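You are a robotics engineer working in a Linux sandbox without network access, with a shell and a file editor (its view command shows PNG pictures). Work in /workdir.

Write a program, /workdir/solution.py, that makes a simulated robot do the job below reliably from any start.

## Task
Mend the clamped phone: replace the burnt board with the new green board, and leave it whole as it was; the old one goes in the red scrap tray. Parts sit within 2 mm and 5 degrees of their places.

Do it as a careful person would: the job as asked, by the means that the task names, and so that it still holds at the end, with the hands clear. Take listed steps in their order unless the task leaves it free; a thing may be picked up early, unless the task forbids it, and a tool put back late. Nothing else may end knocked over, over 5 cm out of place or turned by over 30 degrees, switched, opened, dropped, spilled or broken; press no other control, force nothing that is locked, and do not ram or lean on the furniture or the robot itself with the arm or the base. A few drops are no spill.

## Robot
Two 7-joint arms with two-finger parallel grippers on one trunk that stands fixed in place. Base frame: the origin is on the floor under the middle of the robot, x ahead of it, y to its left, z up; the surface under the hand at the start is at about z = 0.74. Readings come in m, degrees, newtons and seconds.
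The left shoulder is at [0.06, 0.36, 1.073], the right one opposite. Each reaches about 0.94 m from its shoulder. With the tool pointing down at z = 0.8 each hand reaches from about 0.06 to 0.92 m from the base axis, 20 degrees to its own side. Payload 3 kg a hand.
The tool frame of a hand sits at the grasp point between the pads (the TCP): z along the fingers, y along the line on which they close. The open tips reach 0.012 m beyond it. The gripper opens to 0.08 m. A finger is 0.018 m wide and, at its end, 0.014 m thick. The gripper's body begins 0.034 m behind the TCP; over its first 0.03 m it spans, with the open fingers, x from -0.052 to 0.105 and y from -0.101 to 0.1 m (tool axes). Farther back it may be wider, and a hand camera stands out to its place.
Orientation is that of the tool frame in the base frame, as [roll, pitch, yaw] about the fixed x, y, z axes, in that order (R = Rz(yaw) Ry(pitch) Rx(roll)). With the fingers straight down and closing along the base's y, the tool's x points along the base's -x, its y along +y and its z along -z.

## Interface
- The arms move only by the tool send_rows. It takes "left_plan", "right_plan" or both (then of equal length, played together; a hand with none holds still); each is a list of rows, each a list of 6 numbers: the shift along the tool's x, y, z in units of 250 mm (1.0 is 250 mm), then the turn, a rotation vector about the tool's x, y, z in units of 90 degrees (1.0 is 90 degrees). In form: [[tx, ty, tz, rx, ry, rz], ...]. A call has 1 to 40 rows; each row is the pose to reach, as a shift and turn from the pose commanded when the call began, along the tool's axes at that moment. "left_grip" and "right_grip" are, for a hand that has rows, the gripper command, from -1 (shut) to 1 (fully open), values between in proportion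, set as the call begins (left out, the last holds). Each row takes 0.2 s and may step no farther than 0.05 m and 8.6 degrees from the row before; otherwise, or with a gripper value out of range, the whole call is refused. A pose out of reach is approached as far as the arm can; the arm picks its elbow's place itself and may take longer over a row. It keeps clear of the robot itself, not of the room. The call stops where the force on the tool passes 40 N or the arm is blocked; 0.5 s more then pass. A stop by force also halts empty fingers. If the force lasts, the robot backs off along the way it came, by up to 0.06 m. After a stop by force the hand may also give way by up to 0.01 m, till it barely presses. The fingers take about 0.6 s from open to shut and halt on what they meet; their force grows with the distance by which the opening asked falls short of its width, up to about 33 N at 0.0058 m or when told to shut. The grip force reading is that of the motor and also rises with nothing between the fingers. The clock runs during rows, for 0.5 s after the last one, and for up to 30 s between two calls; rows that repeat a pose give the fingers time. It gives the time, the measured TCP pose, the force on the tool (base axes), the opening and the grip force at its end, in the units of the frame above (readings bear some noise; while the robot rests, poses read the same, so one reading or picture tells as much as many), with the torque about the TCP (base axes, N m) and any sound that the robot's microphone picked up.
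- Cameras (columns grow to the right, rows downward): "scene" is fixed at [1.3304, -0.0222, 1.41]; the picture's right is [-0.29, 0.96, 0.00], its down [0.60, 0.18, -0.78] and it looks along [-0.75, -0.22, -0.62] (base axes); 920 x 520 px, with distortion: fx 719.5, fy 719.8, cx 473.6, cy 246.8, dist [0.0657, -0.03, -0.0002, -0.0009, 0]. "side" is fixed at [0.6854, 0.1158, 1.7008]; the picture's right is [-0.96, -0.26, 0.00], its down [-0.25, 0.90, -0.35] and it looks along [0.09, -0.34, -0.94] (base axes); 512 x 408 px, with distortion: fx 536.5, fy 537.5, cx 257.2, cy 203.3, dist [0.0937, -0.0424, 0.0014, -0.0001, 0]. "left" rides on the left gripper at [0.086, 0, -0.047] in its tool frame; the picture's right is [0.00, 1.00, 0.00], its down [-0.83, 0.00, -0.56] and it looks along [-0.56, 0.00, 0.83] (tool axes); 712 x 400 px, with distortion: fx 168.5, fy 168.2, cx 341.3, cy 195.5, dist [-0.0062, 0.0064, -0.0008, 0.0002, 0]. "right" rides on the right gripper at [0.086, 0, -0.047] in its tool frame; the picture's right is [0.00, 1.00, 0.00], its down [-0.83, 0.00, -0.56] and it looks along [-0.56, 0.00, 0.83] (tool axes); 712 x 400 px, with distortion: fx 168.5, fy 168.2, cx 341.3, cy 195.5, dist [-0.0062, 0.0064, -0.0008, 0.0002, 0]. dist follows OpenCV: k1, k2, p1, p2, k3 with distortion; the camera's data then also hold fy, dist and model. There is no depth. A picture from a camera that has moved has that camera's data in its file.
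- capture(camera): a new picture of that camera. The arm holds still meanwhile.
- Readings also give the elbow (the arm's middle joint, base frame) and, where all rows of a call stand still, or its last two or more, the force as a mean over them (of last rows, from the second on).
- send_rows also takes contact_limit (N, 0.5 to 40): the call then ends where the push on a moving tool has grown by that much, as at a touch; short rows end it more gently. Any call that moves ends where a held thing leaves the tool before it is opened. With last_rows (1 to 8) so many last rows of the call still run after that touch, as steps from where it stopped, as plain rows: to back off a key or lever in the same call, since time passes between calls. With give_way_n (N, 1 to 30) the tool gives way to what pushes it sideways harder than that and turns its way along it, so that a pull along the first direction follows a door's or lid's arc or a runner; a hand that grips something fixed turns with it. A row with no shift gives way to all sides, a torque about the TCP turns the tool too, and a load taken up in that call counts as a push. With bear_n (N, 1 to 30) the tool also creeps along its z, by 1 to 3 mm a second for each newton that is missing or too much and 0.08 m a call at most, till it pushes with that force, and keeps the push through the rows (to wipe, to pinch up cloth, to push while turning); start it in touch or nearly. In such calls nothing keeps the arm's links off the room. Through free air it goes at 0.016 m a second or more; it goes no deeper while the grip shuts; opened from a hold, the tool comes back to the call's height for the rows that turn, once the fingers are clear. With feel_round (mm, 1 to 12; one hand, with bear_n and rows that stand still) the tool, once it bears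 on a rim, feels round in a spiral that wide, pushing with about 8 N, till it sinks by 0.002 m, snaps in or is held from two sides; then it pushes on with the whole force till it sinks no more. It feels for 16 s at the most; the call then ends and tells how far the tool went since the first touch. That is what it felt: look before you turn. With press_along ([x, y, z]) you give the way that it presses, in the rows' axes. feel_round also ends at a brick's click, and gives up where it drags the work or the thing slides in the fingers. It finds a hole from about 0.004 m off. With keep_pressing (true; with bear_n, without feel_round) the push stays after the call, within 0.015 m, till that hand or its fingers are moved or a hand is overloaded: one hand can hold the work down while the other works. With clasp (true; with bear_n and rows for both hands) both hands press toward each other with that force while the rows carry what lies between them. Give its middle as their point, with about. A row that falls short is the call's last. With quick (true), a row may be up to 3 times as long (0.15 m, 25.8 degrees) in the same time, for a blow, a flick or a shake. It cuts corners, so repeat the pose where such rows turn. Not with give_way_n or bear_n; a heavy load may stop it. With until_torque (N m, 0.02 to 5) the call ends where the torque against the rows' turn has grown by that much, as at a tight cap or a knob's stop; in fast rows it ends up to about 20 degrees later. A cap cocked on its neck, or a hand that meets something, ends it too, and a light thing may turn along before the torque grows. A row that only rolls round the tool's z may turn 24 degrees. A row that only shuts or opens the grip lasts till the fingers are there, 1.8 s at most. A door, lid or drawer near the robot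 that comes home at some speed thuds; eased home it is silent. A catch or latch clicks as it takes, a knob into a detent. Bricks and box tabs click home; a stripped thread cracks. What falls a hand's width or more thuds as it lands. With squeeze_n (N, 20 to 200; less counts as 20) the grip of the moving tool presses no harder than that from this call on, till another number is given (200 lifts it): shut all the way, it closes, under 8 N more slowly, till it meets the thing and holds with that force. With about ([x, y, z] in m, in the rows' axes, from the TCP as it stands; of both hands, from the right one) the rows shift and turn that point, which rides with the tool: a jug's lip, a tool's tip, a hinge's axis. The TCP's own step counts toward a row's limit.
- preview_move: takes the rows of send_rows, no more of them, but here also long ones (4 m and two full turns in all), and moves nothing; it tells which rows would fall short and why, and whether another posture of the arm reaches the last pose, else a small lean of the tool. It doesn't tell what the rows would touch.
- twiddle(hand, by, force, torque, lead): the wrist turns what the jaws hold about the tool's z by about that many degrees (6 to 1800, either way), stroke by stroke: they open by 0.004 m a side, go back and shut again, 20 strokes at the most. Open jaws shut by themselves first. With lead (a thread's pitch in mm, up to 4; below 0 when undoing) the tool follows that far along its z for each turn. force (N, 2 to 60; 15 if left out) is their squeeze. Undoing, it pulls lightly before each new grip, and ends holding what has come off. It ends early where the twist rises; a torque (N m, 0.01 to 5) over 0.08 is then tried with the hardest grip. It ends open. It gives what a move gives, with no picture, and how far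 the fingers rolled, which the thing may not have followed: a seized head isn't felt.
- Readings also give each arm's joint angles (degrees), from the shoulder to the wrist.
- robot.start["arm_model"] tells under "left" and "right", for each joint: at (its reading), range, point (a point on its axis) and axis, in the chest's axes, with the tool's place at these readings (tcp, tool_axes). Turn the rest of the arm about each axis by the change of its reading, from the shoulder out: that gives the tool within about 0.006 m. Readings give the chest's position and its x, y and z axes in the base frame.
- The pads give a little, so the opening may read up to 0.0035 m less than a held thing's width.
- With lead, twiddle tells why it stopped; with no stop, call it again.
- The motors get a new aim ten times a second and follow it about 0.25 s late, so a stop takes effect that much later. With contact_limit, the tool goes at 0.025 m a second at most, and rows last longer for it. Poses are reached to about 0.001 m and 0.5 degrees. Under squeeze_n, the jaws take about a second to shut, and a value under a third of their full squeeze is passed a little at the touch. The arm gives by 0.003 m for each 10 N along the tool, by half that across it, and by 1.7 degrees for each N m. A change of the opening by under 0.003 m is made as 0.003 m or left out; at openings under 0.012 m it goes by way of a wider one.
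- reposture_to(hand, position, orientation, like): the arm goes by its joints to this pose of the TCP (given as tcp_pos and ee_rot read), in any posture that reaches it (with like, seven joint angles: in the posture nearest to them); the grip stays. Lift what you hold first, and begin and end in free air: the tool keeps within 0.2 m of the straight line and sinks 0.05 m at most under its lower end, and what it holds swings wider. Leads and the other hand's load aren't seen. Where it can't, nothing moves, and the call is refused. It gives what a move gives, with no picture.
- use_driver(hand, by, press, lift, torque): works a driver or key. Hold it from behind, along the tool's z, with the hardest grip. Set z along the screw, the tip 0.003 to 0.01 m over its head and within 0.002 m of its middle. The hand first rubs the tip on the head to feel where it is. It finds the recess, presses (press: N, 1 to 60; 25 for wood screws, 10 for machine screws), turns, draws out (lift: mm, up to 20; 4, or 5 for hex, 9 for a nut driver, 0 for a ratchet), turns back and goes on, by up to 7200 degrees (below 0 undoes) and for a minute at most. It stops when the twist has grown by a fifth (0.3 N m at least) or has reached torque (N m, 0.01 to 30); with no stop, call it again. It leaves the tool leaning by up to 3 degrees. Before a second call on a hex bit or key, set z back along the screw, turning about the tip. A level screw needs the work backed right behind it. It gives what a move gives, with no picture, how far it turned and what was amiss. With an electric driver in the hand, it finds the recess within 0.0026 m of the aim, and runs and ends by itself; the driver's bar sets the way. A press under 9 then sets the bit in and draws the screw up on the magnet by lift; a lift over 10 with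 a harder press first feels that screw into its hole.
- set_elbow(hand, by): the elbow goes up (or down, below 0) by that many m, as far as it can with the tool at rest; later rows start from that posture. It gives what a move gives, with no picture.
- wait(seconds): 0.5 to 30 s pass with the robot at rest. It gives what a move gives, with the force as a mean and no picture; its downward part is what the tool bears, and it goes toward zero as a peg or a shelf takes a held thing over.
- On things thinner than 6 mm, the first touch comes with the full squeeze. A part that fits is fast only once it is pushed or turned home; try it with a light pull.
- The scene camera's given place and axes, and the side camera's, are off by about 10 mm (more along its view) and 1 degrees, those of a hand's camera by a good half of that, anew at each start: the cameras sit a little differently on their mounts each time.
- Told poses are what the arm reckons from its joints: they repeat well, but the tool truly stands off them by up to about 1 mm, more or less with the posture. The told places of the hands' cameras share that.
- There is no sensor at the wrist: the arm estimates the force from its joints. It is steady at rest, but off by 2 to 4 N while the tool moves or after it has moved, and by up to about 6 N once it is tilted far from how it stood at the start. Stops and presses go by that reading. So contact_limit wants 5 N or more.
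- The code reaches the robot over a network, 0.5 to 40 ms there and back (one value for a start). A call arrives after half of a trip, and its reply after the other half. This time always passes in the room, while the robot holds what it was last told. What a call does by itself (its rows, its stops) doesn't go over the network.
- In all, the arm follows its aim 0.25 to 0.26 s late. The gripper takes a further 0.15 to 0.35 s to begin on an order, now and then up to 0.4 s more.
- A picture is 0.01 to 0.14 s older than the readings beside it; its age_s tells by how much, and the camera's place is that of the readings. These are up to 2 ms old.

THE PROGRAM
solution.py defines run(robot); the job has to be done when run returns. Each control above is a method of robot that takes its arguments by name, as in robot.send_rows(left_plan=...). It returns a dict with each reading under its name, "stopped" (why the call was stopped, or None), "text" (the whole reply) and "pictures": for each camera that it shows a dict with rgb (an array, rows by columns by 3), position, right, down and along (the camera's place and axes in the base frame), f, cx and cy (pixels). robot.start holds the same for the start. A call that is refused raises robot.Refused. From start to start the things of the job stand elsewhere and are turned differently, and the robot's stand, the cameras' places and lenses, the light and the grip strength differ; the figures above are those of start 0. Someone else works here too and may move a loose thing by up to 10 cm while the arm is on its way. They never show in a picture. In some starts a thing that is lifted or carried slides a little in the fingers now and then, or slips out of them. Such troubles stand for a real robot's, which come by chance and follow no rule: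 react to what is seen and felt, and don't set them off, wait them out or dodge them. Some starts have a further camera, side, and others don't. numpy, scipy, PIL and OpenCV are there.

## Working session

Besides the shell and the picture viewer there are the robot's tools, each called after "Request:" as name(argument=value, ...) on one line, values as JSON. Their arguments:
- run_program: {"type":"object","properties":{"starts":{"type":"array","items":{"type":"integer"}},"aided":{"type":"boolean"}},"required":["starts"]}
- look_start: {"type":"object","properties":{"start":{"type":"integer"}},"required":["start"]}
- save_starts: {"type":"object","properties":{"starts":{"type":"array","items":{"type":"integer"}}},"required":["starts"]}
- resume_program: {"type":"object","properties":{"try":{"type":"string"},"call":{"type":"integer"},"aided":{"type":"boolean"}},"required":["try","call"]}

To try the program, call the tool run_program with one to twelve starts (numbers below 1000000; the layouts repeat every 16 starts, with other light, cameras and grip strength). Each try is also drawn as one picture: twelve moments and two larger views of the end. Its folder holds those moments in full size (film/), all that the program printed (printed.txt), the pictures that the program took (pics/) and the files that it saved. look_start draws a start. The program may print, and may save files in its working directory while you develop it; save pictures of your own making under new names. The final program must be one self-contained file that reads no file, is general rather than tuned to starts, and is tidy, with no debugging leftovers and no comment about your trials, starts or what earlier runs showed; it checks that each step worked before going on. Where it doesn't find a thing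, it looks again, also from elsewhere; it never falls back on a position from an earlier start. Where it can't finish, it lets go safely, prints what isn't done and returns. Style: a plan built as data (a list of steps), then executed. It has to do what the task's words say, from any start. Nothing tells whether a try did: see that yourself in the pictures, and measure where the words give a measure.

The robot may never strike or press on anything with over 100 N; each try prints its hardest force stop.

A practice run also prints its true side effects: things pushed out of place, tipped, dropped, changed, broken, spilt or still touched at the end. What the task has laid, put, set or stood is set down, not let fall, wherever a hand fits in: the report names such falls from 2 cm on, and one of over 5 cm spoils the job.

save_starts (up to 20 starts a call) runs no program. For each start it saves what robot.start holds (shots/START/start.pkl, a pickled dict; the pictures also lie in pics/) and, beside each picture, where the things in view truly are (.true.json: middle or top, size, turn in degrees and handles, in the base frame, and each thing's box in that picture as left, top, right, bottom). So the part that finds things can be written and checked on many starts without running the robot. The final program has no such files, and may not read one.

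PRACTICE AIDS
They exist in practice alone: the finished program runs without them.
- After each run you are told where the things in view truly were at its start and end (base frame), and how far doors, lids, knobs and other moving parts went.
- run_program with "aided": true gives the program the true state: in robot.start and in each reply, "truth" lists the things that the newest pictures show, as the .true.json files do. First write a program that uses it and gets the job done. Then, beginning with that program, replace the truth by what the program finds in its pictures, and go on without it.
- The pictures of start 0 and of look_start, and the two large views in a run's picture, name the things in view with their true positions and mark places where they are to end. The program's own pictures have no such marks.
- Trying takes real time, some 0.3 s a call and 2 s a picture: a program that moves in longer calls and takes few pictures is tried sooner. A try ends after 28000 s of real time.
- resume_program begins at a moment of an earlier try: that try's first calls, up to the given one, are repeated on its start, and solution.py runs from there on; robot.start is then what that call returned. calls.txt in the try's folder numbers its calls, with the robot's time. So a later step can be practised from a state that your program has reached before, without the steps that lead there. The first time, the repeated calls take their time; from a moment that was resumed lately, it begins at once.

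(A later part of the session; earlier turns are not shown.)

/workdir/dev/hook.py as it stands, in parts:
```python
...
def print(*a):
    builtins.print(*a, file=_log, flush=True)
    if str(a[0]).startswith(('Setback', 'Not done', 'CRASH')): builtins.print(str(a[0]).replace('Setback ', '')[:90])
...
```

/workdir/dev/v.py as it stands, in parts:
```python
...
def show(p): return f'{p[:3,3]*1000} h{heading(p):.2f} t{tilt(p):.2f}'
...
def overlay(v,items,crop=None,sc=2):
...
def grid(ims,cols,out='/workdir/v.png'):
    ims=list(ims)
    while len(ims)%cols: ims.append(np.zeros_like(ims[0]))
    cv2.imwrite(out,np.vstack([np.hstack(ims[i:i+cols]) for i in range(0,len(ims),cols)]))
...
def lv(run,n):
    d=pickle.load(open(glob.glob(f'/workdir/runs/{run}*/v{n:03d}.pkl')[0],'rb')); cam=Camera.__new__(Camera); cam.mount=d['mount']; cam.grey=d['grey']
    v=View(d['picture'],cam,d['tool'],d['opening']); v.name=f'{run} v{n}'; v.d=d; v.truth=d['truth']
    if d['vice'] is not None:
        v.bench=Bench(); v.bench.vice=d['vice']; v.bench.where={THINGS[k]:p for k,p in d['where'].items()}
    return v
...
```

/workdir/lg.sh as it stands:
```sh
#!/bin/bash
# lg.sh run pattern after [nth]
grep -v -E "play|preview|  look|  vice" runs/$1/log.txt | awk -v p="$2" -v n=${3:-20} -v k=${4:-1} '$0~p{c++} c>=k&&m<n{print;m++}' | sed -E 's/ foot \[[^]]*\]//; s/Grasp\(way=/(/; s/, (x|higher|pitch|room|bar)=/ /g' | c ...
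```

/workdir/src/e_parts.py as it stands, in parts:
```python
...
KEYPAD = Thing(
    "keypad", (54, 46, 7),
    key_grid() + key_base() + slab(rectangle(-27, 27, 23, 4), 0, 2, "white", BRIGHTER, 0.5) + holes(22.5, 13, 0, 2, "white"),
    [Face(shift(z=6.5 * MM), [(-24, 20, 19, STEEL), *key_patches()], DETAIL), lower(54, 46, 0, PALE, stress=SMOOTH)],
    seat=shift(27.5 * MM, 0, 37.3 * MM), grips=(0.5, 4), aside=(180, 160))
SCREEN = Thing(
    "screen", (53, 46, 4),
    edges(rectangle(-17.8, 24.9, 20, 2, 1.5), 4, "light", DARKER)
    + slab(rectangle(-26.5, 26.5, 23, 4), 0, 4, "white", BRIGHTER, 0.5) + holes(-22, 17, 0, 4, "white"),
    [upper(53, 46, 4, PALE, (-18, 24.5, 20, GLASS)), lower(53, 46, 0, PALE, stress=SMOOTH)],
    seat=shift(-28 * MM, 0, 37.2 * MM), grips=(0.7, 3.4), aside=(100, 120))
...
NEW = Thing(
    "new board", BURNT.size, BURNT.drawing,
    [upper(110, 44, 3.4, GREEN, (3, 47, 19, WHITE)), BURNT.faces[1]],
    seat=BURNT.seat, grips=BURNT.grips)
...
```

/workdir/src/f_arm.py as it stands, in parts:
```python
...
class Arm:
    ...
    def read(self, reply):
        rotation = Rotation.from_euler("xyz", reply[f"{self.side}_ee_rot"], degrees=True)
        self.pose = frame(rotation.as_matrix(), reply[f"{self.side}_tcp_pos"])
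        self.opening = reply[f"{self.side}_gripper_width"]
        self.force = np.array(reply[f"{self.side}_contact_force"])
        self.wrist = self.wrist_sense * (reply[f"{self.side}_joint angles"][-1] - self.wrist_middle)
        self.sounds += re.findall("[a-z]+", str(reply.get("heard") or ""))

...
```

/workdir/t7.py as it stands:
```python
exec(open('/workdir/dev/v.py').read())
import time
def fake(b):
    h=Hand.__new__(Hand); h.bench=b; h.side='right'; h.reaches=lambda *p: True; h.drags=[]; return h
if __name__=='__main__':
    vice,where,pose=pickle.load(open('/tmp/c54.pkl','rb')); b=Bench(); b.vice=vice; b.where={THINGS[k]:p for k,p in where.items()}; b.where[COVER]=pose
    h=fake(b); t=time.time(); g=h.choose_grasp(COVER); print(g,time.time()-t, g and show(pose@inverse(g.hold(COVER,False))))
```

Request:
run_program(starts=[52,53,54,55,56,57,58,59], aided=true)

```text
start 52: the program ran to its end; ended at 771 s after 479 calls; force stops 0; side effects: none; picture: runs/037_start52/film.png
truly, at the start (base frame, m): new green board middle [0.714, -0.203, 0.758], turned -180.0 degrees; small screen middle [0.836, -0.231, 0.787], turned -180.0 degrees; keypad middle [0.836, -0.175, 0.789], turned -180.0 degrees; rear shell middle [0.836, -0.203, 0.781], turned -180.0 degrees; front cover middle [0.836, -0.203, 0.785], turned -180.0 degrees; scrap top [0.618, -0.197, 0.752], turned -170.0 degrees; red scrap tray middle [0.618, -0.197, 0.757], turned -170.0 degrees; phone vice middle [0.836, -0.203, 0.762], turned -180.0 degrees
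truly, at the end (base frame, m): new green board middle [0.837, -0.203, 0.784], turned -180.0 degrees; small screen middle [0.837, -0.231, 0.787], turned -180.0 degrees; keypad middle [0.837, -0.175, 0.789], turned -180.0 degrees; rear shell middle [0.836, -0.203, 0.781], turned -180.0 degrees; front cover middle [0.836, -0.203, 0.785], turned 180.0 degrees; burnt board middle [0.619, -0.195, 0.754], turned -171.0 degrees; scrap top [0.618, -0.197, 0.752], turned -170.0 degrees; red scrap tray middle [0.618, -0.197, 0.757], turned -170.0 degrees; repair leaflet middle [0.83, -0.476, 0.873], turned 178.0 degrees; phone vice middle [0.836, -0.203, 0.762], turned -180.0 degrees; repair job board middle [0.836, -0.213, 0.748], turned -180.0 degrees
(take the keypad out): dropped keypad
(fit the screen): dropped screen
(fit the keypad): dropped keypad
(fit the keypad): the fingers missed the keypad
(put the cover on): dropped front cover
(put the cover on): dropped front cover

start 53: the program ran to its end; ended at 588 s after 361 calls; force stops 0; side effects: none; picture: runs/037_start53/film.png
truly, at the start (base frame, m): new green board middle [0.714, -0.203, 0.758], turned -180.0 degrees; small screen middle [0.836, -0.231, 0.787], turned -180.0 degrees; keypad middle [0.836, -0.175, 0.789], turned -180.0 degrees; rear shell middle [0.836, -0.203, 0.781], turned -180.0 degrees; front cover middle [0.836, -0.203, 0.785], turned -180.0 degrees; scrap top [0.631, -0.203, 0.752], turned -180.0 degrees; red scrap tray middle [0.631, -0.203, 0.757], turned -180.0 degrees; repair leaflet middle [0.861, -0.479, 0.873], turned -178.0 degrees
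truly, at the end (base frame, m): new green board middle [0.837, -0.202, 0.784], turned 180.0 degrees; small screen middle [0.837, -0.23, 0.787], turned 180.0 degrees; keypad middle [0.837, -0.175, 0.789], turned 180.0 degrees; rear shell middle [0.836, -0.203, 0.781], turned 180.0 degrees; front cover middle [0.836, -0.203, 0.785], turned 180.0 degrees; burnt board middle [0.632, -0.201, 0.754], turned -180.0 degrees; scrap top [0.631, -0.203, 0.752], turned -180.0 degrees; red scrap tray middle [0.631, -0.203, 0.757], turned -180.0 degrees; repair leaflet middle [0.861, -0.479, 0.873], turned -178.0 degrees; phone vice middle [0.836, -0.203, 0.762], turned 180.0 degrees; repair job board middle [0.836, -0.213, 0.748], turned -180.0 degrees
(take the screen out): dropped screen
(take the screen out): dropped screen
(put the cover on): dropped front cover
(put the cover on): dropped front cover

start 54: the program ran to its end; ended at 677 s after 427 calls; force stops 0; side effects: none; picture: runs/037_start54/film.png
truly, at the start (base frame, m): new green board middle [0.714, -0.203, 0.758], turned -180.0 degrees; small screen middle [0.836, -0.231, 0.787], turned -180.0 degrees; keypad middle [0.836, -0.175, 0.789], turned -180.0 degrees; rear shell middle [0.836, -0.203, 0.781], turned -180.0 degrees; front cover middle [0.836, -0.203, 0.785], turned -180.0 degrees; scrap top [0.631, -0.203, 0.752], turned -180.0 degrees; red scrap tray middle [0.631, -0.203, 0.757], turned -180.0 degrees; repair leaflet middle [0.855, -0.479, 0.873], turned -179.0 degrees
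truly, at the end (base frame, m): new green board middle [0.834, -0.203, 0.784], turned -180.0 degrees; small screen middle [0.835, -0.231, 0.787], turned -180.0 degrees; keypad middle [0.834, -0.175, 0.789], turned -180.0 degrees; rear shell middle [0.834, -0.203, 0.781], turned -180.0 degrees; front cover middle [0.834, -0.203, 0.785], turned -180.0 degrees; burnt board middle [0.631, -0.202, 0.754], turned 180.0 degrees; scrap top [0.631, -0.203, 0.752], turned -180.0 degrees; red scrap tray middle [0.631, -0.203, 0.757], turned -180.0 degrees; repair leaflet middle [0.855, -0.479, 0.873], turned -179.0 degrees; phone vice middle [0.834, -0.203, 0.762], turned -180.0 degrees; repair job board middle [0.836, -0.213, 0.748], turned -180.0 degrees
(fit the new board): dropped new board
(fit the new board): dropped new board
(fit the screen): dropped screen
(fit the screen): the arm stopped: stopped in row 3 (right hand): the held thing left the 
(fit the screen): dropped screen
(fit the keypad): dropped keypad

start 55: the program ran to its end; ended at 1033 s after 557 calls; force stops 0; side effects: none; picture: runs/037_start55/film.png
truly, at the start (base frame, m): new green board middle [0.714, -0.203, 0.758], turned -180.0 degrees; small screen middle [0.836, -0.231, 0.787], turned -180.0 degrees; keypad middle [0.836, -0.175, 0.789], turned -180.0 degrees; rear shell middle [0.836, -0.203, 0.781], turned -180.0 degrees; front cover middle [0.836, -0.203, 0.785], turned -180.0 degrees; scrap top [0.631, -0.203, 0.752], turned -180.0 degrees; red scrap tray middle [0.631, -0.203, 0.757], turned -180.0 degrees
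truly, at the end (base frame, m): new green board middle [0.836, -0.203, 0.784], turned -180.0 degrees; small screen middle [0.836, -0.231, 0.787], turned -180.0 degrees; keypad middle [0.836, -0.175, 0.789], turned -180.0 degrees; rear shell middle [0.836, -0.203, 0.781], turned -180.0 degrees; front cover middle [0.836, -0.203, 0.785], turned -180.0 degrees; burnt board middle [0.63, -0.201, 0.754], turned -180.0 degrees; scrap top [0.631, -0.203, 0.752], turned -180.0 degrees; red scrap tray middle [0.631, -0.203, 0.757], turned -180.0 degrees; repair leaflet middle [0.837, -0.477, 0.873], turned -179.0 degrees; phone vice middle [0.836, -0.203, 0.762], turned -180.0 degrees; repair job board middle [0.836, -0.213, 0.748], turned -180.0 degrees
(take the cover off): dropped front cover
(take the keypad out): dropped keypad
(fit the new board): dropped new board
(fit the new board): dropped new board
(fit the new board): the fingers missed the new board
(fit the new board): the fingers missed the new board
(fit the new board): the fingers missed the new board
(put the cover on): dropped front cover

start 56: the program ran to its end; ended at 909 s after 478 calls; force stops 0; side effects: none; picture: runs/037_start56/film.png
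truly, at the start (base frame, m): new green board middle [0.714, -0.203, 0.758], turned -180.0 degrees; small screen middle [0.836, -0.231, 0.787], turned -180.0 degrees; keypad middle [0.836, -0.175, 0.789], turned -180.0 degrees; rear shell middle [0.836, -0.203, 0.781], turned -180.0 degrees; front cover middle [0.836, -0.203, 0.785], turned -180.0 degrees; scrap top [0.631, -0.203, 0.752], turned -180.0 degrees; repair leaflet middle [0.785, -0.473, 0.873], turned 180.0 degrees; red scrap tray middle [0.631, -0.203, 0.757], turned -180.0 degrees; phone vice middle [0.836, -0.203, 0.762], turned -180.0 degrees; repair job board middle [0.836, -0.213, 0.748], turned -180.0 degrees
truly, at the end (base frame, m): new green board middle [0.836, -0.203, 0.784], turned -180.0 degrees; small screen middle [0.836, -0.231, 0.787], turned 180.0 degrees; keypad middle [0.836, -0.175, 0.789], turned -180.0 degrees; rear shell middle [0.836, -0.203, 0.781], turned -180.0 degrees; front cover middle [0.836, -0.203, 0.785], turned -180.0 degrees; burnt board middle [0.633, -0.202, 0.754], turned 180.0 degrees; scrap top [0.633, -0.203, 0.752], turned 179.0 degrees; red scrap tray middle [0.633, -0.203, 0.757], turned 179.0 degrees; repair leaflet middle [0.785, -0.473, 0.873], turned 180.0 degrees; phone vice middle [0.836, -0.203, 0.762], turned -180.0 degrees; repair job board middle [0.836, -0.213, 0.748], turned -180.0 degrees
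(take the cover off): dropped front cover
(take the keypad out): dropped keypad
(take the screen out): dropped screen
(put the burnt board in the scrap tray): dropped burnt board
(put the burnt board in the scrap tray): the fingers missed the burnt board
(put the burnt board in the scrap tray): the fingers missed the burnt board
(put the burnt board in the scrap tray): dropped burnt board
(put the burnt board in the scrap tray): the arm stopped: stopped in row 12 (right hand):

start 57: the program ran to its end; ended at 419 s after 214 calls; force stops 0; side effects: none; picture: runs/037_start57/film.png
truly, at the start (base frame, m): new green board middle [0.714, -0.203, 0.758], turned -180.0 degrees; small screen middle [0.836, -0.231, 0.787], turned -180.0 degrees; keypad middle [0.836, -0.175, 0.789], turned -180.0 degrees; rear shell middle [0.836, -0.203, 0.781], turned -180.0 degrees; front cover middle [0.836, -0.203, 0.785], turned -180.0 degrees; scrap top [0.631, -0.203, 0.752], turned -180.0 degrees; red scrap tray middle [0.631, -0.203, 0.757], turned -180.0 degrees
truly, at the end (base frame, m): new green board middle [0.714, -0.203, 0.758], turned -180.0 degrees; small screen middle [0.809, -0.203, 0.78], turned -180.0 degrees; keypad middle [0.676, -0.023, 0.743], turned 180.0 degrees; rear shell middle [0.836, -0.203, 0.781], turned -180.0 degrees; front cover middle [0.615, 0.077, 0.747], turned -180.0 degrees; burnt board middle [0.836, -0.203, 0.784], turned -180.0 degrees; scrap top [0.631, -0.203, 0.752], turned -180.0 degrees; red scrap tray middle [0.631, -0.203, 0.757], turned -180.0 degrees; repair leaflet middle [0.834, -0.484, 0.873], turned 179.0 degrees; phone vice middle [0.836, -0.203, 0.762], turned -180.0 degrees; repair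 job board middle [0.836, -0.213, 0.748], turned -180.0 degrees
(take the keypad out): dropped keypad
(take the screen out): dropped screen
(take the screen out): the screen has moved
(take the screen out): the screen has moved
(take the screen out): the screen has moved
(take the screen out): the screen has moved
(take the screen out): the screen has moved
(take the screen out): the screen has moved
(take the screen out): the screen has moved
Not done: take the screen out; put the burnt board in the scrap tray; fit the new board; f

start 58: the program ran to its end; ended at 729 s after 437 calls; force stops 0; side effects: none; picture: runs/037_start58/film.png
truly, at the start (base frame, m): new green board middle [0.714, -0.203, 0.758], turned -180.0 degrees; small screen middle [0.836, -0.231, 0.787], turned -180.0 degrees; keypad middle [0.836, -0.175, 0.789], turned -180.0 degrees; rear shell middle [0.836, -0.203, 0.781], turned -180.0 degrees; front cover middle [0.836, -0.203, 0.785], turned -180.0 degrees; scrap top [0.631, -0.203, 0.752], turned -180.0 degrees; red scrap tray middle [0.631, -0.203, 0.757], turned -180.0 degrees
truly, at the end (base frame, m): new green board middle [0.836, -0.202, 0.784], turned -180.0 degrees; small screen middle [0.836, -0.231, 0.787], turned -180.0 degrees; keypad middle [0.835, -0.175, 0.789], turned -180.0 degrees; rear shell middle [0.836, -0.203, 0.781], turned -180.0 degrees; front cover middle [0.836, -0.203, 0.785], turned -180.0 degrees; burnt board middle [0.631, -0.2, 0.754], turned -180.0 degrees; scrap top [0.631, -0.203, 0.752], turned -180.0 degrees; red scrap tray middle [0.631, -0.203, 0.757], turned -180.0 degrees; repair leaflet middle [0.87, -0.483, 0.873], turned 180.0 degrees; phone vice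 middle [0.836, -0.203, 0.762], turned -180.0 degrees; repair job board middle [0.836, -0.213, 0.748], turned -180.0 degrees
(take the cover off): dropped front cover
(take the keypad out): dropped keypad
(take the keypad out): dropped keypad
(fit the screen): dropped screen
(put the cover on): dropped front cover
(put the cover on): the arm stopped: stopped in row 8 (right hand): the held thing left th

start 59: the program ran to its end; ended at 392 s after 216 calls; force stops 0; side effects: none; picture: runs/037_start59/film.png
truly, at the start (base frame, m): new green board middle [0.714, -0.203, 0.758], turned -180.0 degrees; small screen middle [0.836, -0.231, 0.787], turned -180.0 degrees; keypad middle [0.836, -0.175, 0.789], turned -180.0 degrees; rear shell middle [0.836, -0.203, 0.781], turned -180.0 degrees; front cover middle [0.836, -0.203, 0.785], turned -180.0 degrees; scrap top [0.631, -0.203, 0.752], turned -180.0 degrees; red scrap tray middle [0.631, -0.203, 0.757], turned -180.0 degrees
truly, at the end (base frame, m): new green board middle [0.714, -0.203, 0.758], turned -180.0 degrees; small screen middle [0.717, -0.103, 0.75], turned 180.0 degrees; keypad middle [0.677, -0.022, 0.743], turned -180.0 degrees; rear shell middle [0.836, -0.203, 0.781], turned -180.0 degrees; front cover middle [0.617, 0.078, 0.747], turned 180.0 degrees; burnt board middle [0.645, -0.2, 0.759], turned 178.0 degrees; scrap top [0.631, -0.203, 0.752], turned -180.0 degrees; red scrap tray middle [0.631, -0.203, 0.757], turned -180.0 degrees; repair leaflet middle [0.859, -0.474, 0.873], turned -179.0 degrees; phone vice middle [0.836, -0.203, 0.762], turned -180.0 degrees; repair job board middle [0.836, -0.213, 0.748], turned -180.0 degrees
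(take the screen out): dropped screen
(take the screen out): dropped screen
(take the screen out): the arm stopped: out of reach
(put the burnt board in the scrap tray): dropped burnt board
(put the burnt board in the scrap tray): the fingers can't get at the burnt board
(put the burnt board in the scrap tray): the fingers can't get at the burnt board
(put the burnt board in the scrap tray): the fingers can't get at the burnt board
(put the burnt board in the scrap tray): the fingers can't get at the burnt board
(put the burnt board in the scrap tray): the fingers can't get at the burnt board
(put the burnt board in the scrap tray): the fingers can't get at the burnt board
(put the burnt board in the scrap tray): the fingers can't get at the burnt board
Not done: put the burnt board in the scrap tray; fit the new board; fit the screen; fit th
```

```bash
cd /workdir && ./lg.sh 037_start57 "DROP screen" 24; echo; ./lg.sh 037_start59 "DROP burnt" 22
```

```text
DROP screen [811.0 -202.8 803.2 h90.1 t0.0]
Setback (take the screen out): dropped screen
 REGROUP
 SEEK
  hunt screen [810.7 -202.0 778.8 h90.5 t66.8] 0.69 [809.4 -198.1 776.1 h6.5 t68.8] 0.27 [684.4 -186.1 763.3 h32.1 t32.4] 0.03 TRUE [0.809, -0.203, 0.78] h90 t66
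   measure screen 2 [810.7 -202.0 779.2 h90.4 t67.2] 0.91 m 0.7  TRUE [0.809, -0.203, 0.78] h90 t66
  hunt screen [810.7 -202.0 779.2 h90.4 t67.2] 0.70 [810.6 -194.9 779.1 h-89.6 t67.2] 0.38 [809.4 -197.9 776.4 h7.4 t69.4] 0.24 TRUE [0.809, -0.203, 0.78] h90 t66
 GRASP screen way=270.0 x=8.0 higher=-3.0 pitch=45.0 room=7.0
Setback (take the screen out): the screen has moved
 REGROUP
   measure screen 1 [810.8 -201.8 778.6 h89.9 t66.7] 0.94 m 0.74  TRUE [0.809, -0.203, 0.78] h90 t66
   measure screen 2 [810.6 -201.9 778.9 h90.3 t66.9] 0.91 m 0.69  TRUE [0.809, -0.203, 0.78] h90 t66
 GRASP screen way=270.0 x=8.0 higher=-3.0 pitch=45.0 room=7.0
Setback (take the screen out): the screen has moved
 REGROUP
   measure screen 1 [811.0 -201.9 778.5 h90.0 t66.8] 0.94 m 0.74  TRUE [0.809, -0.203, 0.78] h90 t66
   measure screen 2 [810.7 -202.0 779.1 h90.3 t67.1] 0.91 m 0.7  TRUE [0.809, -0.203, 0.78] h90 t66
 GRASP screen way=270.0 x=8.0 higher=-3.0 pitch=45.0 room=7.0
Setback (take the screen out): the screen has moved
 REGROUP
   measure screen 1 [810.9 -201.8 778.5 h90.3 t66.5] 0.93 m 0.73  TRUE [0.809, -0.203, 0.78] h90 t66
   measure screen 2 [810.8 -201.9 778.7 h90.4 t66.8] 0.9 m 0.67  TRUE [0.809, -0.203, 0.78] h90 t66
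 GRASP screen way=270.0 x=8.0 higher=-3.0 pitch=45.0 room=7.0
Setback (take the screen out): the screen has moved

DROP burnt board [651.5 -201.9 782.9 h89.8 t0.0]
Setback (put the burnt board in the scrap tray): dropped burnt board
 REGROUP
 SEEK
  hunt burnt board [645.7 -200.0 757.7 h87.9 t17.5] 0.44 [633.9 -205.7 782.7 h87.7 t9.1] 0.02 [640.1 -155.9 742.9 h-84.0 t52.0] 0.01 TRUE [0.645, -0.2, 0.759] h88 t18
   measure burnt board 2 [645.5 -199.9 757.9 h87.9 t18.1] 0.82 m 0.5  TRUE [0.645, -0.2, 0.759] h88 t18
  hunt burnt board [645.5 -199.9 757.9 h87.9 t18.1] 0.50 [644.4 -187.8 762.8 h-92.3 t162.9] 0.06 [645.9 -187.5 768.4 h83.4 t176.7] 0.03 TRUE [0.645, -0.2, 0.759] h88 t18
 GRASP burnt board None
 SHOVE burnt board
  way [-20.   1.   0.] None
Setback (put the burnt board in the scrap tray): the fingers can't get at the burnt board
 REGROUP
   measure burnt board 1 [645.8 -200.0 757.8 h88.1 t18.6] 0.75 m 0.4  TRUE [0.645, -0.2, 0.759] h88 t18
   measure burnt board 2 [645.7 -200.1 757.8 h88.0 t18.2] 0.79 m 0.46  TRUE [0.645, -0.2, 0.759] h88 t18
 GRASP burnt board None
 SHOVE burnt board
  way [-20.   1.   0.] None
Setback (put the burnt board in the scrap tray): the fingers can't get at the burnt board
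 REGROUP
   measure burnt board 1 [645.6 -200.1 757.7 h88.1 t18.7] 0.75 m 0.4  TRUE [0.645, -0.2, 0.759] h88 t18
   measure burnt board 2 [645.7 -200.1 757.7 h87.9 t18.1] 0.8 m 0.47  TRUE [0.645, -0.2, 0.759] h88 t18
 GRASP burnt board None
```

```bash
cd /workdir && ./lg.sh 037_start55 "DROP new" 45 2 | cut -c1-170; echo; ./lg.sh 037_start56 "DROP burnt" 45 | cut -c1-170
```

```text
DROP new board [818.4 -192.6 802.6 h89.8 t0.1]
Setback (fit the new board): dropped new board
 REGROUP
 SEEK
  hunt new board [776.6 -194.9 755.5 h90.8 t25.1] 0.84 [775.9 -145.0 755.4 h-89.3 t25.0] 0.41 [773.2 -192.4 767.0 h91.0 t10.6] 0.15 TRUE [0.776, -0.195, 0.757] h91 t25
   measure new board 2 [776.6 -195.2 755.3 h90.8 t25.1] 0.92 m 0.76  TRUE [0.776, -0.195, 0.757] h91 t25
  hunt new board [776.6 -195.2 755.3 h90.8 t25.1] 0.76 [771.7 -182.2 762.7 h-87.9 t146.0] 0.05 [765.6 -158.2 762.2 h-89.3 t123.3] 0.04 TRUE [0.776, -0.195, 0.757] h91 t25
   measure new board 1 [776.8 -195.2 755.3 h91.0 t24.9] 0.86 m 0.63  TRUE [0.776, -0.195, 0.757] h91 t25
   measure new board 2 [776.6 -195.2 755.4 h90.8 t25.6] 0.89 m 0.7  TRUE [0.776, -0.195, 0.757] h91 t25
 GRASP new board None
 SHOVE new board
  way [-0. 30.  0.] [776.8 -263.3 769.9 h90.8 t180.0]
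 SEEK
  hunt new board [757.9 -168.0 751.3 h100.5 t10.7] 0.79 [748.7 -118.8 749.5 h-79.5 t10.5] 0.39 [755.5 -167.9 757.8 h100.3 t35.1] 0.27 TRUE [0.758, -0.168, 0.754] h101 t10
   measure new board 2 [757.8 -168.0 751.3 h100.6 t10.6] 0.96 m 0.85  TRUE [0.758, -0.168, 0.754] h101 t10
  hunt new board [757.8 -168.0 751.3 h100.6 t10.6] 0.85 [754.6 -156.2 755.9 h-79.6 t169.0] 0.08 [726.2 -145.3 743.4 h10.8 t12.8] 0.03 TRUE [0.758, -0.168, 0.754] h101 t10
 GRASP new board None
 SHOVE new board
  way [-6. 29.  0.] [765.1 -241.0 760.7 h10.6 t180.0]
 SEEK
  hunt new board [755.5 -138.4 751.2 h96.6 t10.7] 0.75 [715.3 -205.1 752.0 h90.1 t164.4] 0.08 [715.3 -205.1 752.0 h-89.9 t164.4] 0.08 TRUE [0.755, -0.138, 0.753] h97 t11
   measure new board 2 [755.6 -138.6 751.0 h96.6 t10.9] 0.93 m 0.79  TRUE [0.755, -0.138, 0.753] h97 t11
  hunt new board [755.6 -138.6 751.0 h96.6 t10.9] 0.79 [773.9 -108.0 754.5 h-173.3 t12.0] 0.09 [753.2 -126.7 755.8 h-83.5 t168.7] 0.07 TRUE [0.755, -0.138, 0.753] h97 t11
 GRASP new board None
 SHOVE new board
  way [-3. 30.  0.] [763.1 -206.2 760.7 h96.6 t180.0]
 SEEK
  hunt new board [755.2 -106.9 747.1 h92.2 t0.0] 0.79 [755.2 -106.8 749.7 h92.3 t10.3] 0.36 [715.1 -204.2 751.4 h89.8 t164.9] 0.09 TRUE [0.755, -0.107, 0.75] h92 t0
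   measure new board 2 [755.1 -107.0 747.6 h92.2 t0.0] 0.88 m 0.72  TRUE [0.755, -0.107, 0.75] h92 t0
  hunt new board [755.1 -107.0 747.6 h92.2 t0.0] 0.72 [754.9 -95.1 753.1 h-88.1 t177.4] 0.07 [777.1 -140.0 750.8 h-0.3 t14.0] 0.06 TRUE [0.755, -0.107, 0.75] h92 t0
 GRASP new board x=43.0 room=7.0
Setback (fit the new board): the fingers missed the new board
 REGROUP
   measure new board 1 [755.0 -107.3 746.9 h92.2 t0.0] 0.94 m 0.83  TRUE [0.755, -0.107, 0.75] h92 t0
   measure new board 1 [755.3 -107.3 746.8 h92.2 t0.0] 0.94 m 0.82  TRUE [0.755, -0.107, 0.75] h92 t0
 GRASP new board None
 SHOVE new board
  way [-1. 30.  0.] [757.9 -175.3 760.7 h92.2 t180.0]
 SEEK
  hunt new board [754.9 -76.8 747.2 h91.8 t0.0] 0.81 [754.9 -75.6 755.0 h92.1 t20.6] 0.27 [758.3 -77.9 748.4 h94.0 t23.9] 0.09 TRUE [0.755, -0.077, 0.75] h92 t0
   measure new board 2 [754.8 -76.9 747.3 h91.9 t0.0] 0.92 m 0.8  TRUE [0.755, -0.077, 0.75] h92 t0
  hunt new board [754.8 -76.9 747.3 h91.9 t0.0] 0.80 [754.5 -64.9 752.3 h-88.2 t180.0] 0.07 [757.0 -64.7 748.3 h85.0 t156.7] 0.03 TRUE [0.755, -0.077, 0.75] h92 t0
 GRASP new board x=28.0 room=7.0
Setback (fit the new board): the fingers missed the new board
 REGROUP

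DROP burnt board [770.8 -202.9 796.0 h90.1 t0.0]
Setback (put the burnt board in the scrap tray): dropped burnt board
 REGROUP
 SEEK
  hunt burnt board [769.3 -202.8 753.5 h90.4 t19.9] 0.58 [768.7 -203.9 744.3 h90.6 t10.0] 0.13 [761.8 -189.7 761.9 h91.4 t137.4] 0.06 TRUE [0.768, -0.203, 0.755] h90 t19
   measure burnt board 2 [769.5 -202.7 753.2 h90.4 t19.8] 0.87 m 0.53  TRUE [0.768, -0.203, 0.755] h90 t19
  hunt burnt board [769.5 -202.7 753.2 h90.4 t19.8] 0.53 [767.6 -190.7 757.9 h90.4 t159.5] 0.07 [759.5 -190.1 763.7 h-89.1 t128.4] 0.06 TRUE [0.768, -0.203, 0.755] h90 t1
 GRASP burnt board None
 SHOVE burnt board
  way [  0. -60.  -0.] [768.4 -129.7 761.3 h0.4 t180.0]
 SEEK
  hunt burnt board [764.5 -262.7 751.4 h90.1 t15.0] 0.55 [763.9 -263.9 744.7 h90.3 t7.4] 0.18 [760.1 -250.4 758.7 h-88.9 t150.2] 0.04 TRUE [0.764, -0.263, 0.753] h90 t14
   measure burnt board 2 [764.3 -262.7 751.5 h90.3 t14.6] 0.82 m 0.45  TRUE [0.764, -0.263, 0.753] h90 t14
  hunt burnt board [764.3 -262.7 751.5 h90.3 t14.8] 0.46 [756.1 -250.8 759.8 h-87.9 t137.6] 0.05 [759.3 -250.7 756.5 h-89.6 t150.5] 0.05 TRUE [0.764, -0.263, 0.753] h90 t
 GRASP burnt board x=-36.0 higher=3.0 roll=14.8 room=7.0
Setback (put the burnt board in the scrap tray): the fingers missed the burnt board
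 REGROUP
   measure burnt board 1 [765.1 -259.6 751.0 h89.5 t18.4] 0.29 m 0.05  TRUE [0.772, -0.26, 0.756] h88 t20
   measure burnt board 2 [764.4 -259.8 750.8 h88.7 t20.9] 0.29 m 0.05  TRUE [0.772, -0.26, 0.756] h88 t20
 SEEK
  hunt burnt board [772.9 -260.0 754.3 h88.2 t21.2] 0.61 [772.9 -260.7 748.8 h88.1 t0.0] 0.19 [773.0 -259.8 760.7 h87.2 t9.3] 0.11 TRUE [0.772, -0.26, 0.756] h88 t20
   measure burnt board 2 [772.8 -260.2 754.2 h88.1 t21.2] 0.82 m 0.48  TRUE [0.772, -0.26, 0.756] h88 t20
  hunt burnt board [772.8 -260.2 754.2 h88.1 t21.2] 0.48 [762.7 -246.2 762.4 h-90.5 t127.0] 0.04 [767.8 -248.1 757.4 h-88.2 t150.8] 0.04 TRUE [0.772, -0.26, 0.756] h88 t2
 GRASP burnt board x=-36.0 higher=3.0 roll=21.2 room=7.0
Setback (put the burnt board in the scrap tray): the fingers missed the burnt board
 REGROUP
   measure burnt board 1 [771.9 -258.9 752.5 h87.1 t24.7] 0.26 m 0.04  TRUE [0.779, -0.26, 0.758] h86 t25
   measure burnt board 2 [771.7 -259.1 752.7 h87.4 t25.2] 0.27 m 0.04  TRUE [0.779, -0.26, 0.758] h86 t25
 SEEK
  hunt burnt board [780.0 -259.4 756.8 h87.1 t26.1] 0.60 [780.4 -261.9 746.3 h87.2 t5.6] 0.09 [776.6 -259.2 768.3 h87.0 t10.5] 0.05 TRUE [0.779, -0.26, 0.758] h86 t25
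   measure burnt board 2 [779.9 -259.5 757.1 h87.2 t26.9] 0.78 m 0.42  TRUE [0.779, -0.26, 0.758] h86 t25
  hunt burnt board [779.9 -259.5 757.1 h87.2 t26.9] 0.42 [758.4 -236.2 751.7 h-0.9 t27.1] 0.02 [764.9 -240.3 754.0 h175.1 t153.2] 0.02 TRUE [0.779, -0.26, 0.758] h86 t25
 GRASP burnt board None
 SHOVE burnt board
  way [ 1. 30.  0.] [775.8 -327.8 761.3 h87.2 t180.0]
 SEEK
  hunt burnt board [773.4 -229.4 754.3 h90.1 t23.1] 0.58 [772.3 -230.8 742.7 h90.4 t14.8] 0.08 [780.8 -230.3 747.2 h89.9 t53.5] 0.06 TRUE [0.772, -0.23, 0.756] h90 t22
   measure burnt board 2 [773.5 -229.6 754.2 h90.1 t22.7] 0.85 m 0.51  TRUE [0.772, -0.23, 0.756] h90 t22
  hunt burnt board [773.5 -229.6 754.2 h90.1 t22.7] 0.51 [768.2 -217.2 756.4 h-86.4 t151.1] 0.03 [757.4 -209.9 761.9 h91.7 t103.4] 0.03 TRUE [0.772, -0.23, 0.756] h90 t22
 GRASP burnt board None
 SHOVE burnt board
  way [-30.   0.   0.] None
  way [  0. -40.  -0.] [772.7 -161.5 770.5 h90.1 t180.0]
 SEEK
  hunt burnt board [755.2 -265.5 747.5 h85.5 t2.0] 0.48 [756.4 -265.8 743.0 h85.4 t16.7] 0.10 [753.3 -252.6 760.5 h-91.1 t160.7] 0.05 TRUE [0.755, -0.265, 0.75] h85 t0
```

```bash
cd /workdir && grep -n -A14 "GRASP new board x=43" runs/037_start55/log.txt | grep -E "play|GRASP|look" | head -9 | cut -c1-200 | sed -E 's/ j \[.*//'; grep -n -A12 "GRASP new board x=28" runs/037_start55/log.txt | grep -E "play|GRASP" | head -20 | cut -c1-200| sed -E 's/ j \[.*//';  ./lg.sh 037_start55 "GRASP new board x=28" 40 | grep -E "GRASP|SHOVE|way|Setback|Done"; grep -n -A12 "GRASP burnt board x=-36.0 higher=3.0 roll=14" runs/037_start56/log.txt | grep -E "play|GRASP" | head -9 | cut -c1-200| sed -E 's/ j \[.*//'; grep -B6 "stopped in row 12" runs/037_start56/log.txt | cut -c1-330 | head -8
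```

```text
419: GRASP new board x=43.0 room=7.0
420-    play r 18 to [753.4 -64.0 785.1 h92.2 t180.0] e 0.3 -0.5 -0.2 -0.1 0.1 0.0 F [-0.3 -0.6  0.6] w 0.0581
421-  look v082 call 321 t 658.6 [752.9 -63.8 785.3 h92.2 t179.9]
422-    play r 4 to [753.5 -63.8 767.2 h92.3 t180.0] e -0.4 -0.6 0.5 -0.1 0.1 0.1 F [-0.2 -0.2  1.4] w 0.0581
423-    play r 5 to [753.5 -63.8 757.7 h92.3 t180.0] e 0.7 0.4 -5.7 0.2 0.1 -0.0 F [-0.7 -0.4 10.9] w 0.0581
424-    play r 7 to [753.5 -63.8 772.7 h92.3 t180.0] e -0.2 1.0 -0.6 -0.1 0.1 0.1 F [-0.4 -0.2 -0.1] w 0.0581
427-    play r 3 to [753.5 -63.8 790.1 h92.3 t180.0] e -0.2 0.2 -0.4 -0.1 0.1 0.1 F [-0.3  0.7  0.5] w 0.0581
428-    play r 4 to [753.5 -63.8 790.1 h92.3 t180.0] e -0.2 0.1 -0.1 -0.1 0.1 0.1 F [-0.3  0.7  0.4] w 0.0581
429-    play l 4 to [580.1 331.2 1010.0 h180.0 t180.0] e -0.0 -0.1 -0.0 0.0 0.0 -0.0 F [-0.7  0.3 -0.1] w 0.0799
456: GRASP new board x=28.0 room=7.0
457-    play r 18 to [753.9 -48.9 785.1 h91.9 t180.0] e -0.0 -0.3 -0.2 -0.0 0.1 0.0 F [-0.2 -0.3  1.5] w 0.0577
459-    play r 4 to [754.0 -48.8 766.9 h91.9 t180.0] e 0.1 -0.5 0.4 -0.0 0.1 -0.1 F [-0.3 -0.9  1. ] w 0.0577
460-    play r 4 to [754.0 -48.8 758.9 h91.9 t180.0] e 0.5 0.9 -3.9 0.2 0.1 -0.1 F [0.1 0.1 6.3] w 0.0577
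461-    play r 7 to [754.0 -48.8 773.9 h91.9 t180.0] e -0.1 0.3 -0.2 -0.0 0.1 -0.1 F [-1.1 -1.  -0.1] w 0.0577
464-    play r 3 to [754.0 -48.8 790.1 h91.9 t180.0] e 0.1 0.8 0.2 -0.0 0.1 -0.1 F [-0.8  0.3 -0.1] w 0.0577
465-    play r 4 to [754.0 -48.8 790.1 h91.9 t180.0] e 0.1 0.7 0.3 -0.0 0.1 -0.1 F [-0.7  0.2 -0.1] w 0.0577
466-    play l 4 to [580.1 331.1 1010.0 h180.0 t180.0] e -0.0 -0.0 -0.0 0.0 0.0 -0.0 F [-0.7 -0.2  0.5] w 0.0799
467-    play r 6 to [754.7 -106.9 802.3 h89.9 t180.0] e 0.1 -0.1 0.4 -0.0 0.1 0.2 F [0.1 0.3 1. ] w 0.0577
 GRASP new board x=28.0 room=7.0
Setback (fit the new board): the fingers missed the new board
 GRASP new board x=36.0 room=7.0
Setback (fit the new board): the fingers missed the new board
 GRASP new board x=43.0 room=7.0
 GRASP new board room=7.0
Done: fit the new board
 GRASP screen room=7.0
Done: fit the screen
 GRASP keypad room=7.0
275: GRASP burnt board x=-36.0 higher=3.0 roll=14.8 room=7.0
276-    play r 6 to [763.8 -298.8 785.8 h90.3 t179.5] e 0.2 -0.4 -0.4 -0.1 0.1 -0.0 F [-0.5 -1.  -0.7] w 0.0566
278-    play r 4 to [763.6 -298.8 768.3 h90.1 t179.7] e 0.3 -0.1 -0.4 -0.1 0.2 -0.2 F [-0.2 -0.5  1. ] w 0.0566
279-    play r 5 to [763.6 -298.8 758.8 h90.1 t179.7] e -0.1 0.3 -1.8 0.1 0.1 -0.2 F [-0.9 -3.4  2.9] w 0.0566
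280-    play r 2 to [763.6 -298.8 760.8 h90.1 t179.7] e -0.1 0.2 0.1 -0.0 0.1 -0.2 F [-0.5 -3.3  0.2] w 0.0566
281-    play r 1 to [763.6 -298.8 760.8 h90.1 t179.7] e 0.8 3.4 -12.1 0.4 0.1 0.1 F [ 1.6  0.4 20.6] w 0.0179
282-    play r 1 to [763.6 -298.8 760.8 h90.1 t179.7] e 0.7 3.3 -12.0 0.4 -0.1 0.1 F [ 0.6 -0.7 -0.7] w 0.0566
283-    play r 6 to [763.5 -298.8 775.8 h90.1 t179.7] e -0.7 -0.1 0.5 -0.0 0.1 0.0 F [-0.7 -1.5  0.1] w 0.0566
286-    play r 3 to [763.5 -298.8 790.9 h90.1 t179.7] e -0.2 0.6 0.3 -0.0 0.1 0.1 F [-0.4  0.7  0.1] w 0.0566
    play r 1 to [544.2 -3.9 752.8 h90.4 t180.0] e -0.4 -0.3 0.2 -0.1 0.0 -0.1 F [-0.6 -0.1 -0.5] w 0.0428 j [65, 45, -28, 111, 37, 33, 102] el [0.2099, -0.127, 1.246]  
    play r 7 to [544.2 -3.9 764.8 h90.4 t180.0] e -0.4 0.4 -0.1 -0.1 0.0 -0.1 F [-0.2 -0.3 -2.1] w 0.0428 j [67, 44, -30, 112, 38, 34, 101] el [0.204, -0.1271, 1.2521]  
    play r 3 to [544.3 -4.0 792.7 h90.4 t180.0] e -0.2 -0.1 -0.3 0.2 0.0 0.0 F [-0.4 -1.6 -0.1] w 0.0428 j [69, 40, -32, 113, 35, 37, 103] el [0.195, -0.1359, 1.2691]  
    play r 4 to [544.3 -4.0 792.7 h90.4 t180.0] e -0.1 0.1 -0.2 0.1 0.0 0.0 F [-0.5 -1.5  0. ] w 0.0428 j [69, 40, -32, 113, 35, 37, 103] el [0.195, -0.1359, 1.2691]  
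  look v085 call 346 t 720.5 [544.4 -4.1 792.9 h90.4 t179.9]
  in_hand burnt board -0.2 0.1 -1.2 0.1 0.2 0.2 0.78 [544.3 -3.9 779.5 h90.5 t0.3] TRUE [0.544, -0.004, 0.782] foot [0.78, 0.784] h90 t0
    play r 14 to [631.9 -203.6 793.6 h90.2 t179.9] e 8.7 -3.7 0.2 0.3 0.1 0.2 F [-2.1  0.3 -1.6] w 0.0 j [50, 39, -33, 115, 36, 36, 82] el [0.2588, -0.1961, 1.2729] stopped in row 12 (right hand): the held thing left the tool; the commanded pose is now the measured one 
Setback (put the burnt board in the scrap tray): the arm stopped: stopped in row 12 (right hand): the held thing left the tool; the commanded pose is now the measured one
```

```bash
cd /workdir && cat > t12.py <<'EOF'
__name__='x'; exec(open('/workdir/t7.py').read())
vs=[lv('037_start55',n) for n in (81,82)]
for t in vs[1].truth: print(t['name'],t['centre'],t['tilt'])
b=vs[1].bench
for k,p in b.where.items(): print(k,show(p))
grid([overlay(v,[(k.drawing,p) for k,p in b.where.items() if k in (NEW,SCREEN,KEYPAD)],(120,0,600,400),2) for v in vs],2)
EOF
python t12.py
```

```text
new green board [0.755, -0.107, 0.75] 0
small screen [0.698, -0.061, 0.75] 2
keypad [0.675, -0.023, 0.743] 0
rear shell [0.836, -0.203, 0.781] 0
front cover [0.617, 0.078, 0.747] 0
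burnt board [0.63, -0.201, 0.754] 0Traceback (most recent call last):
  File "/workdir/t12.py", line 3, in <module>
    for t in vs[1].truth: print(t['name'],t['centre'],t['tilt'])
                                          ~^^^^^^^^^^
KeyError: 'centre'
```

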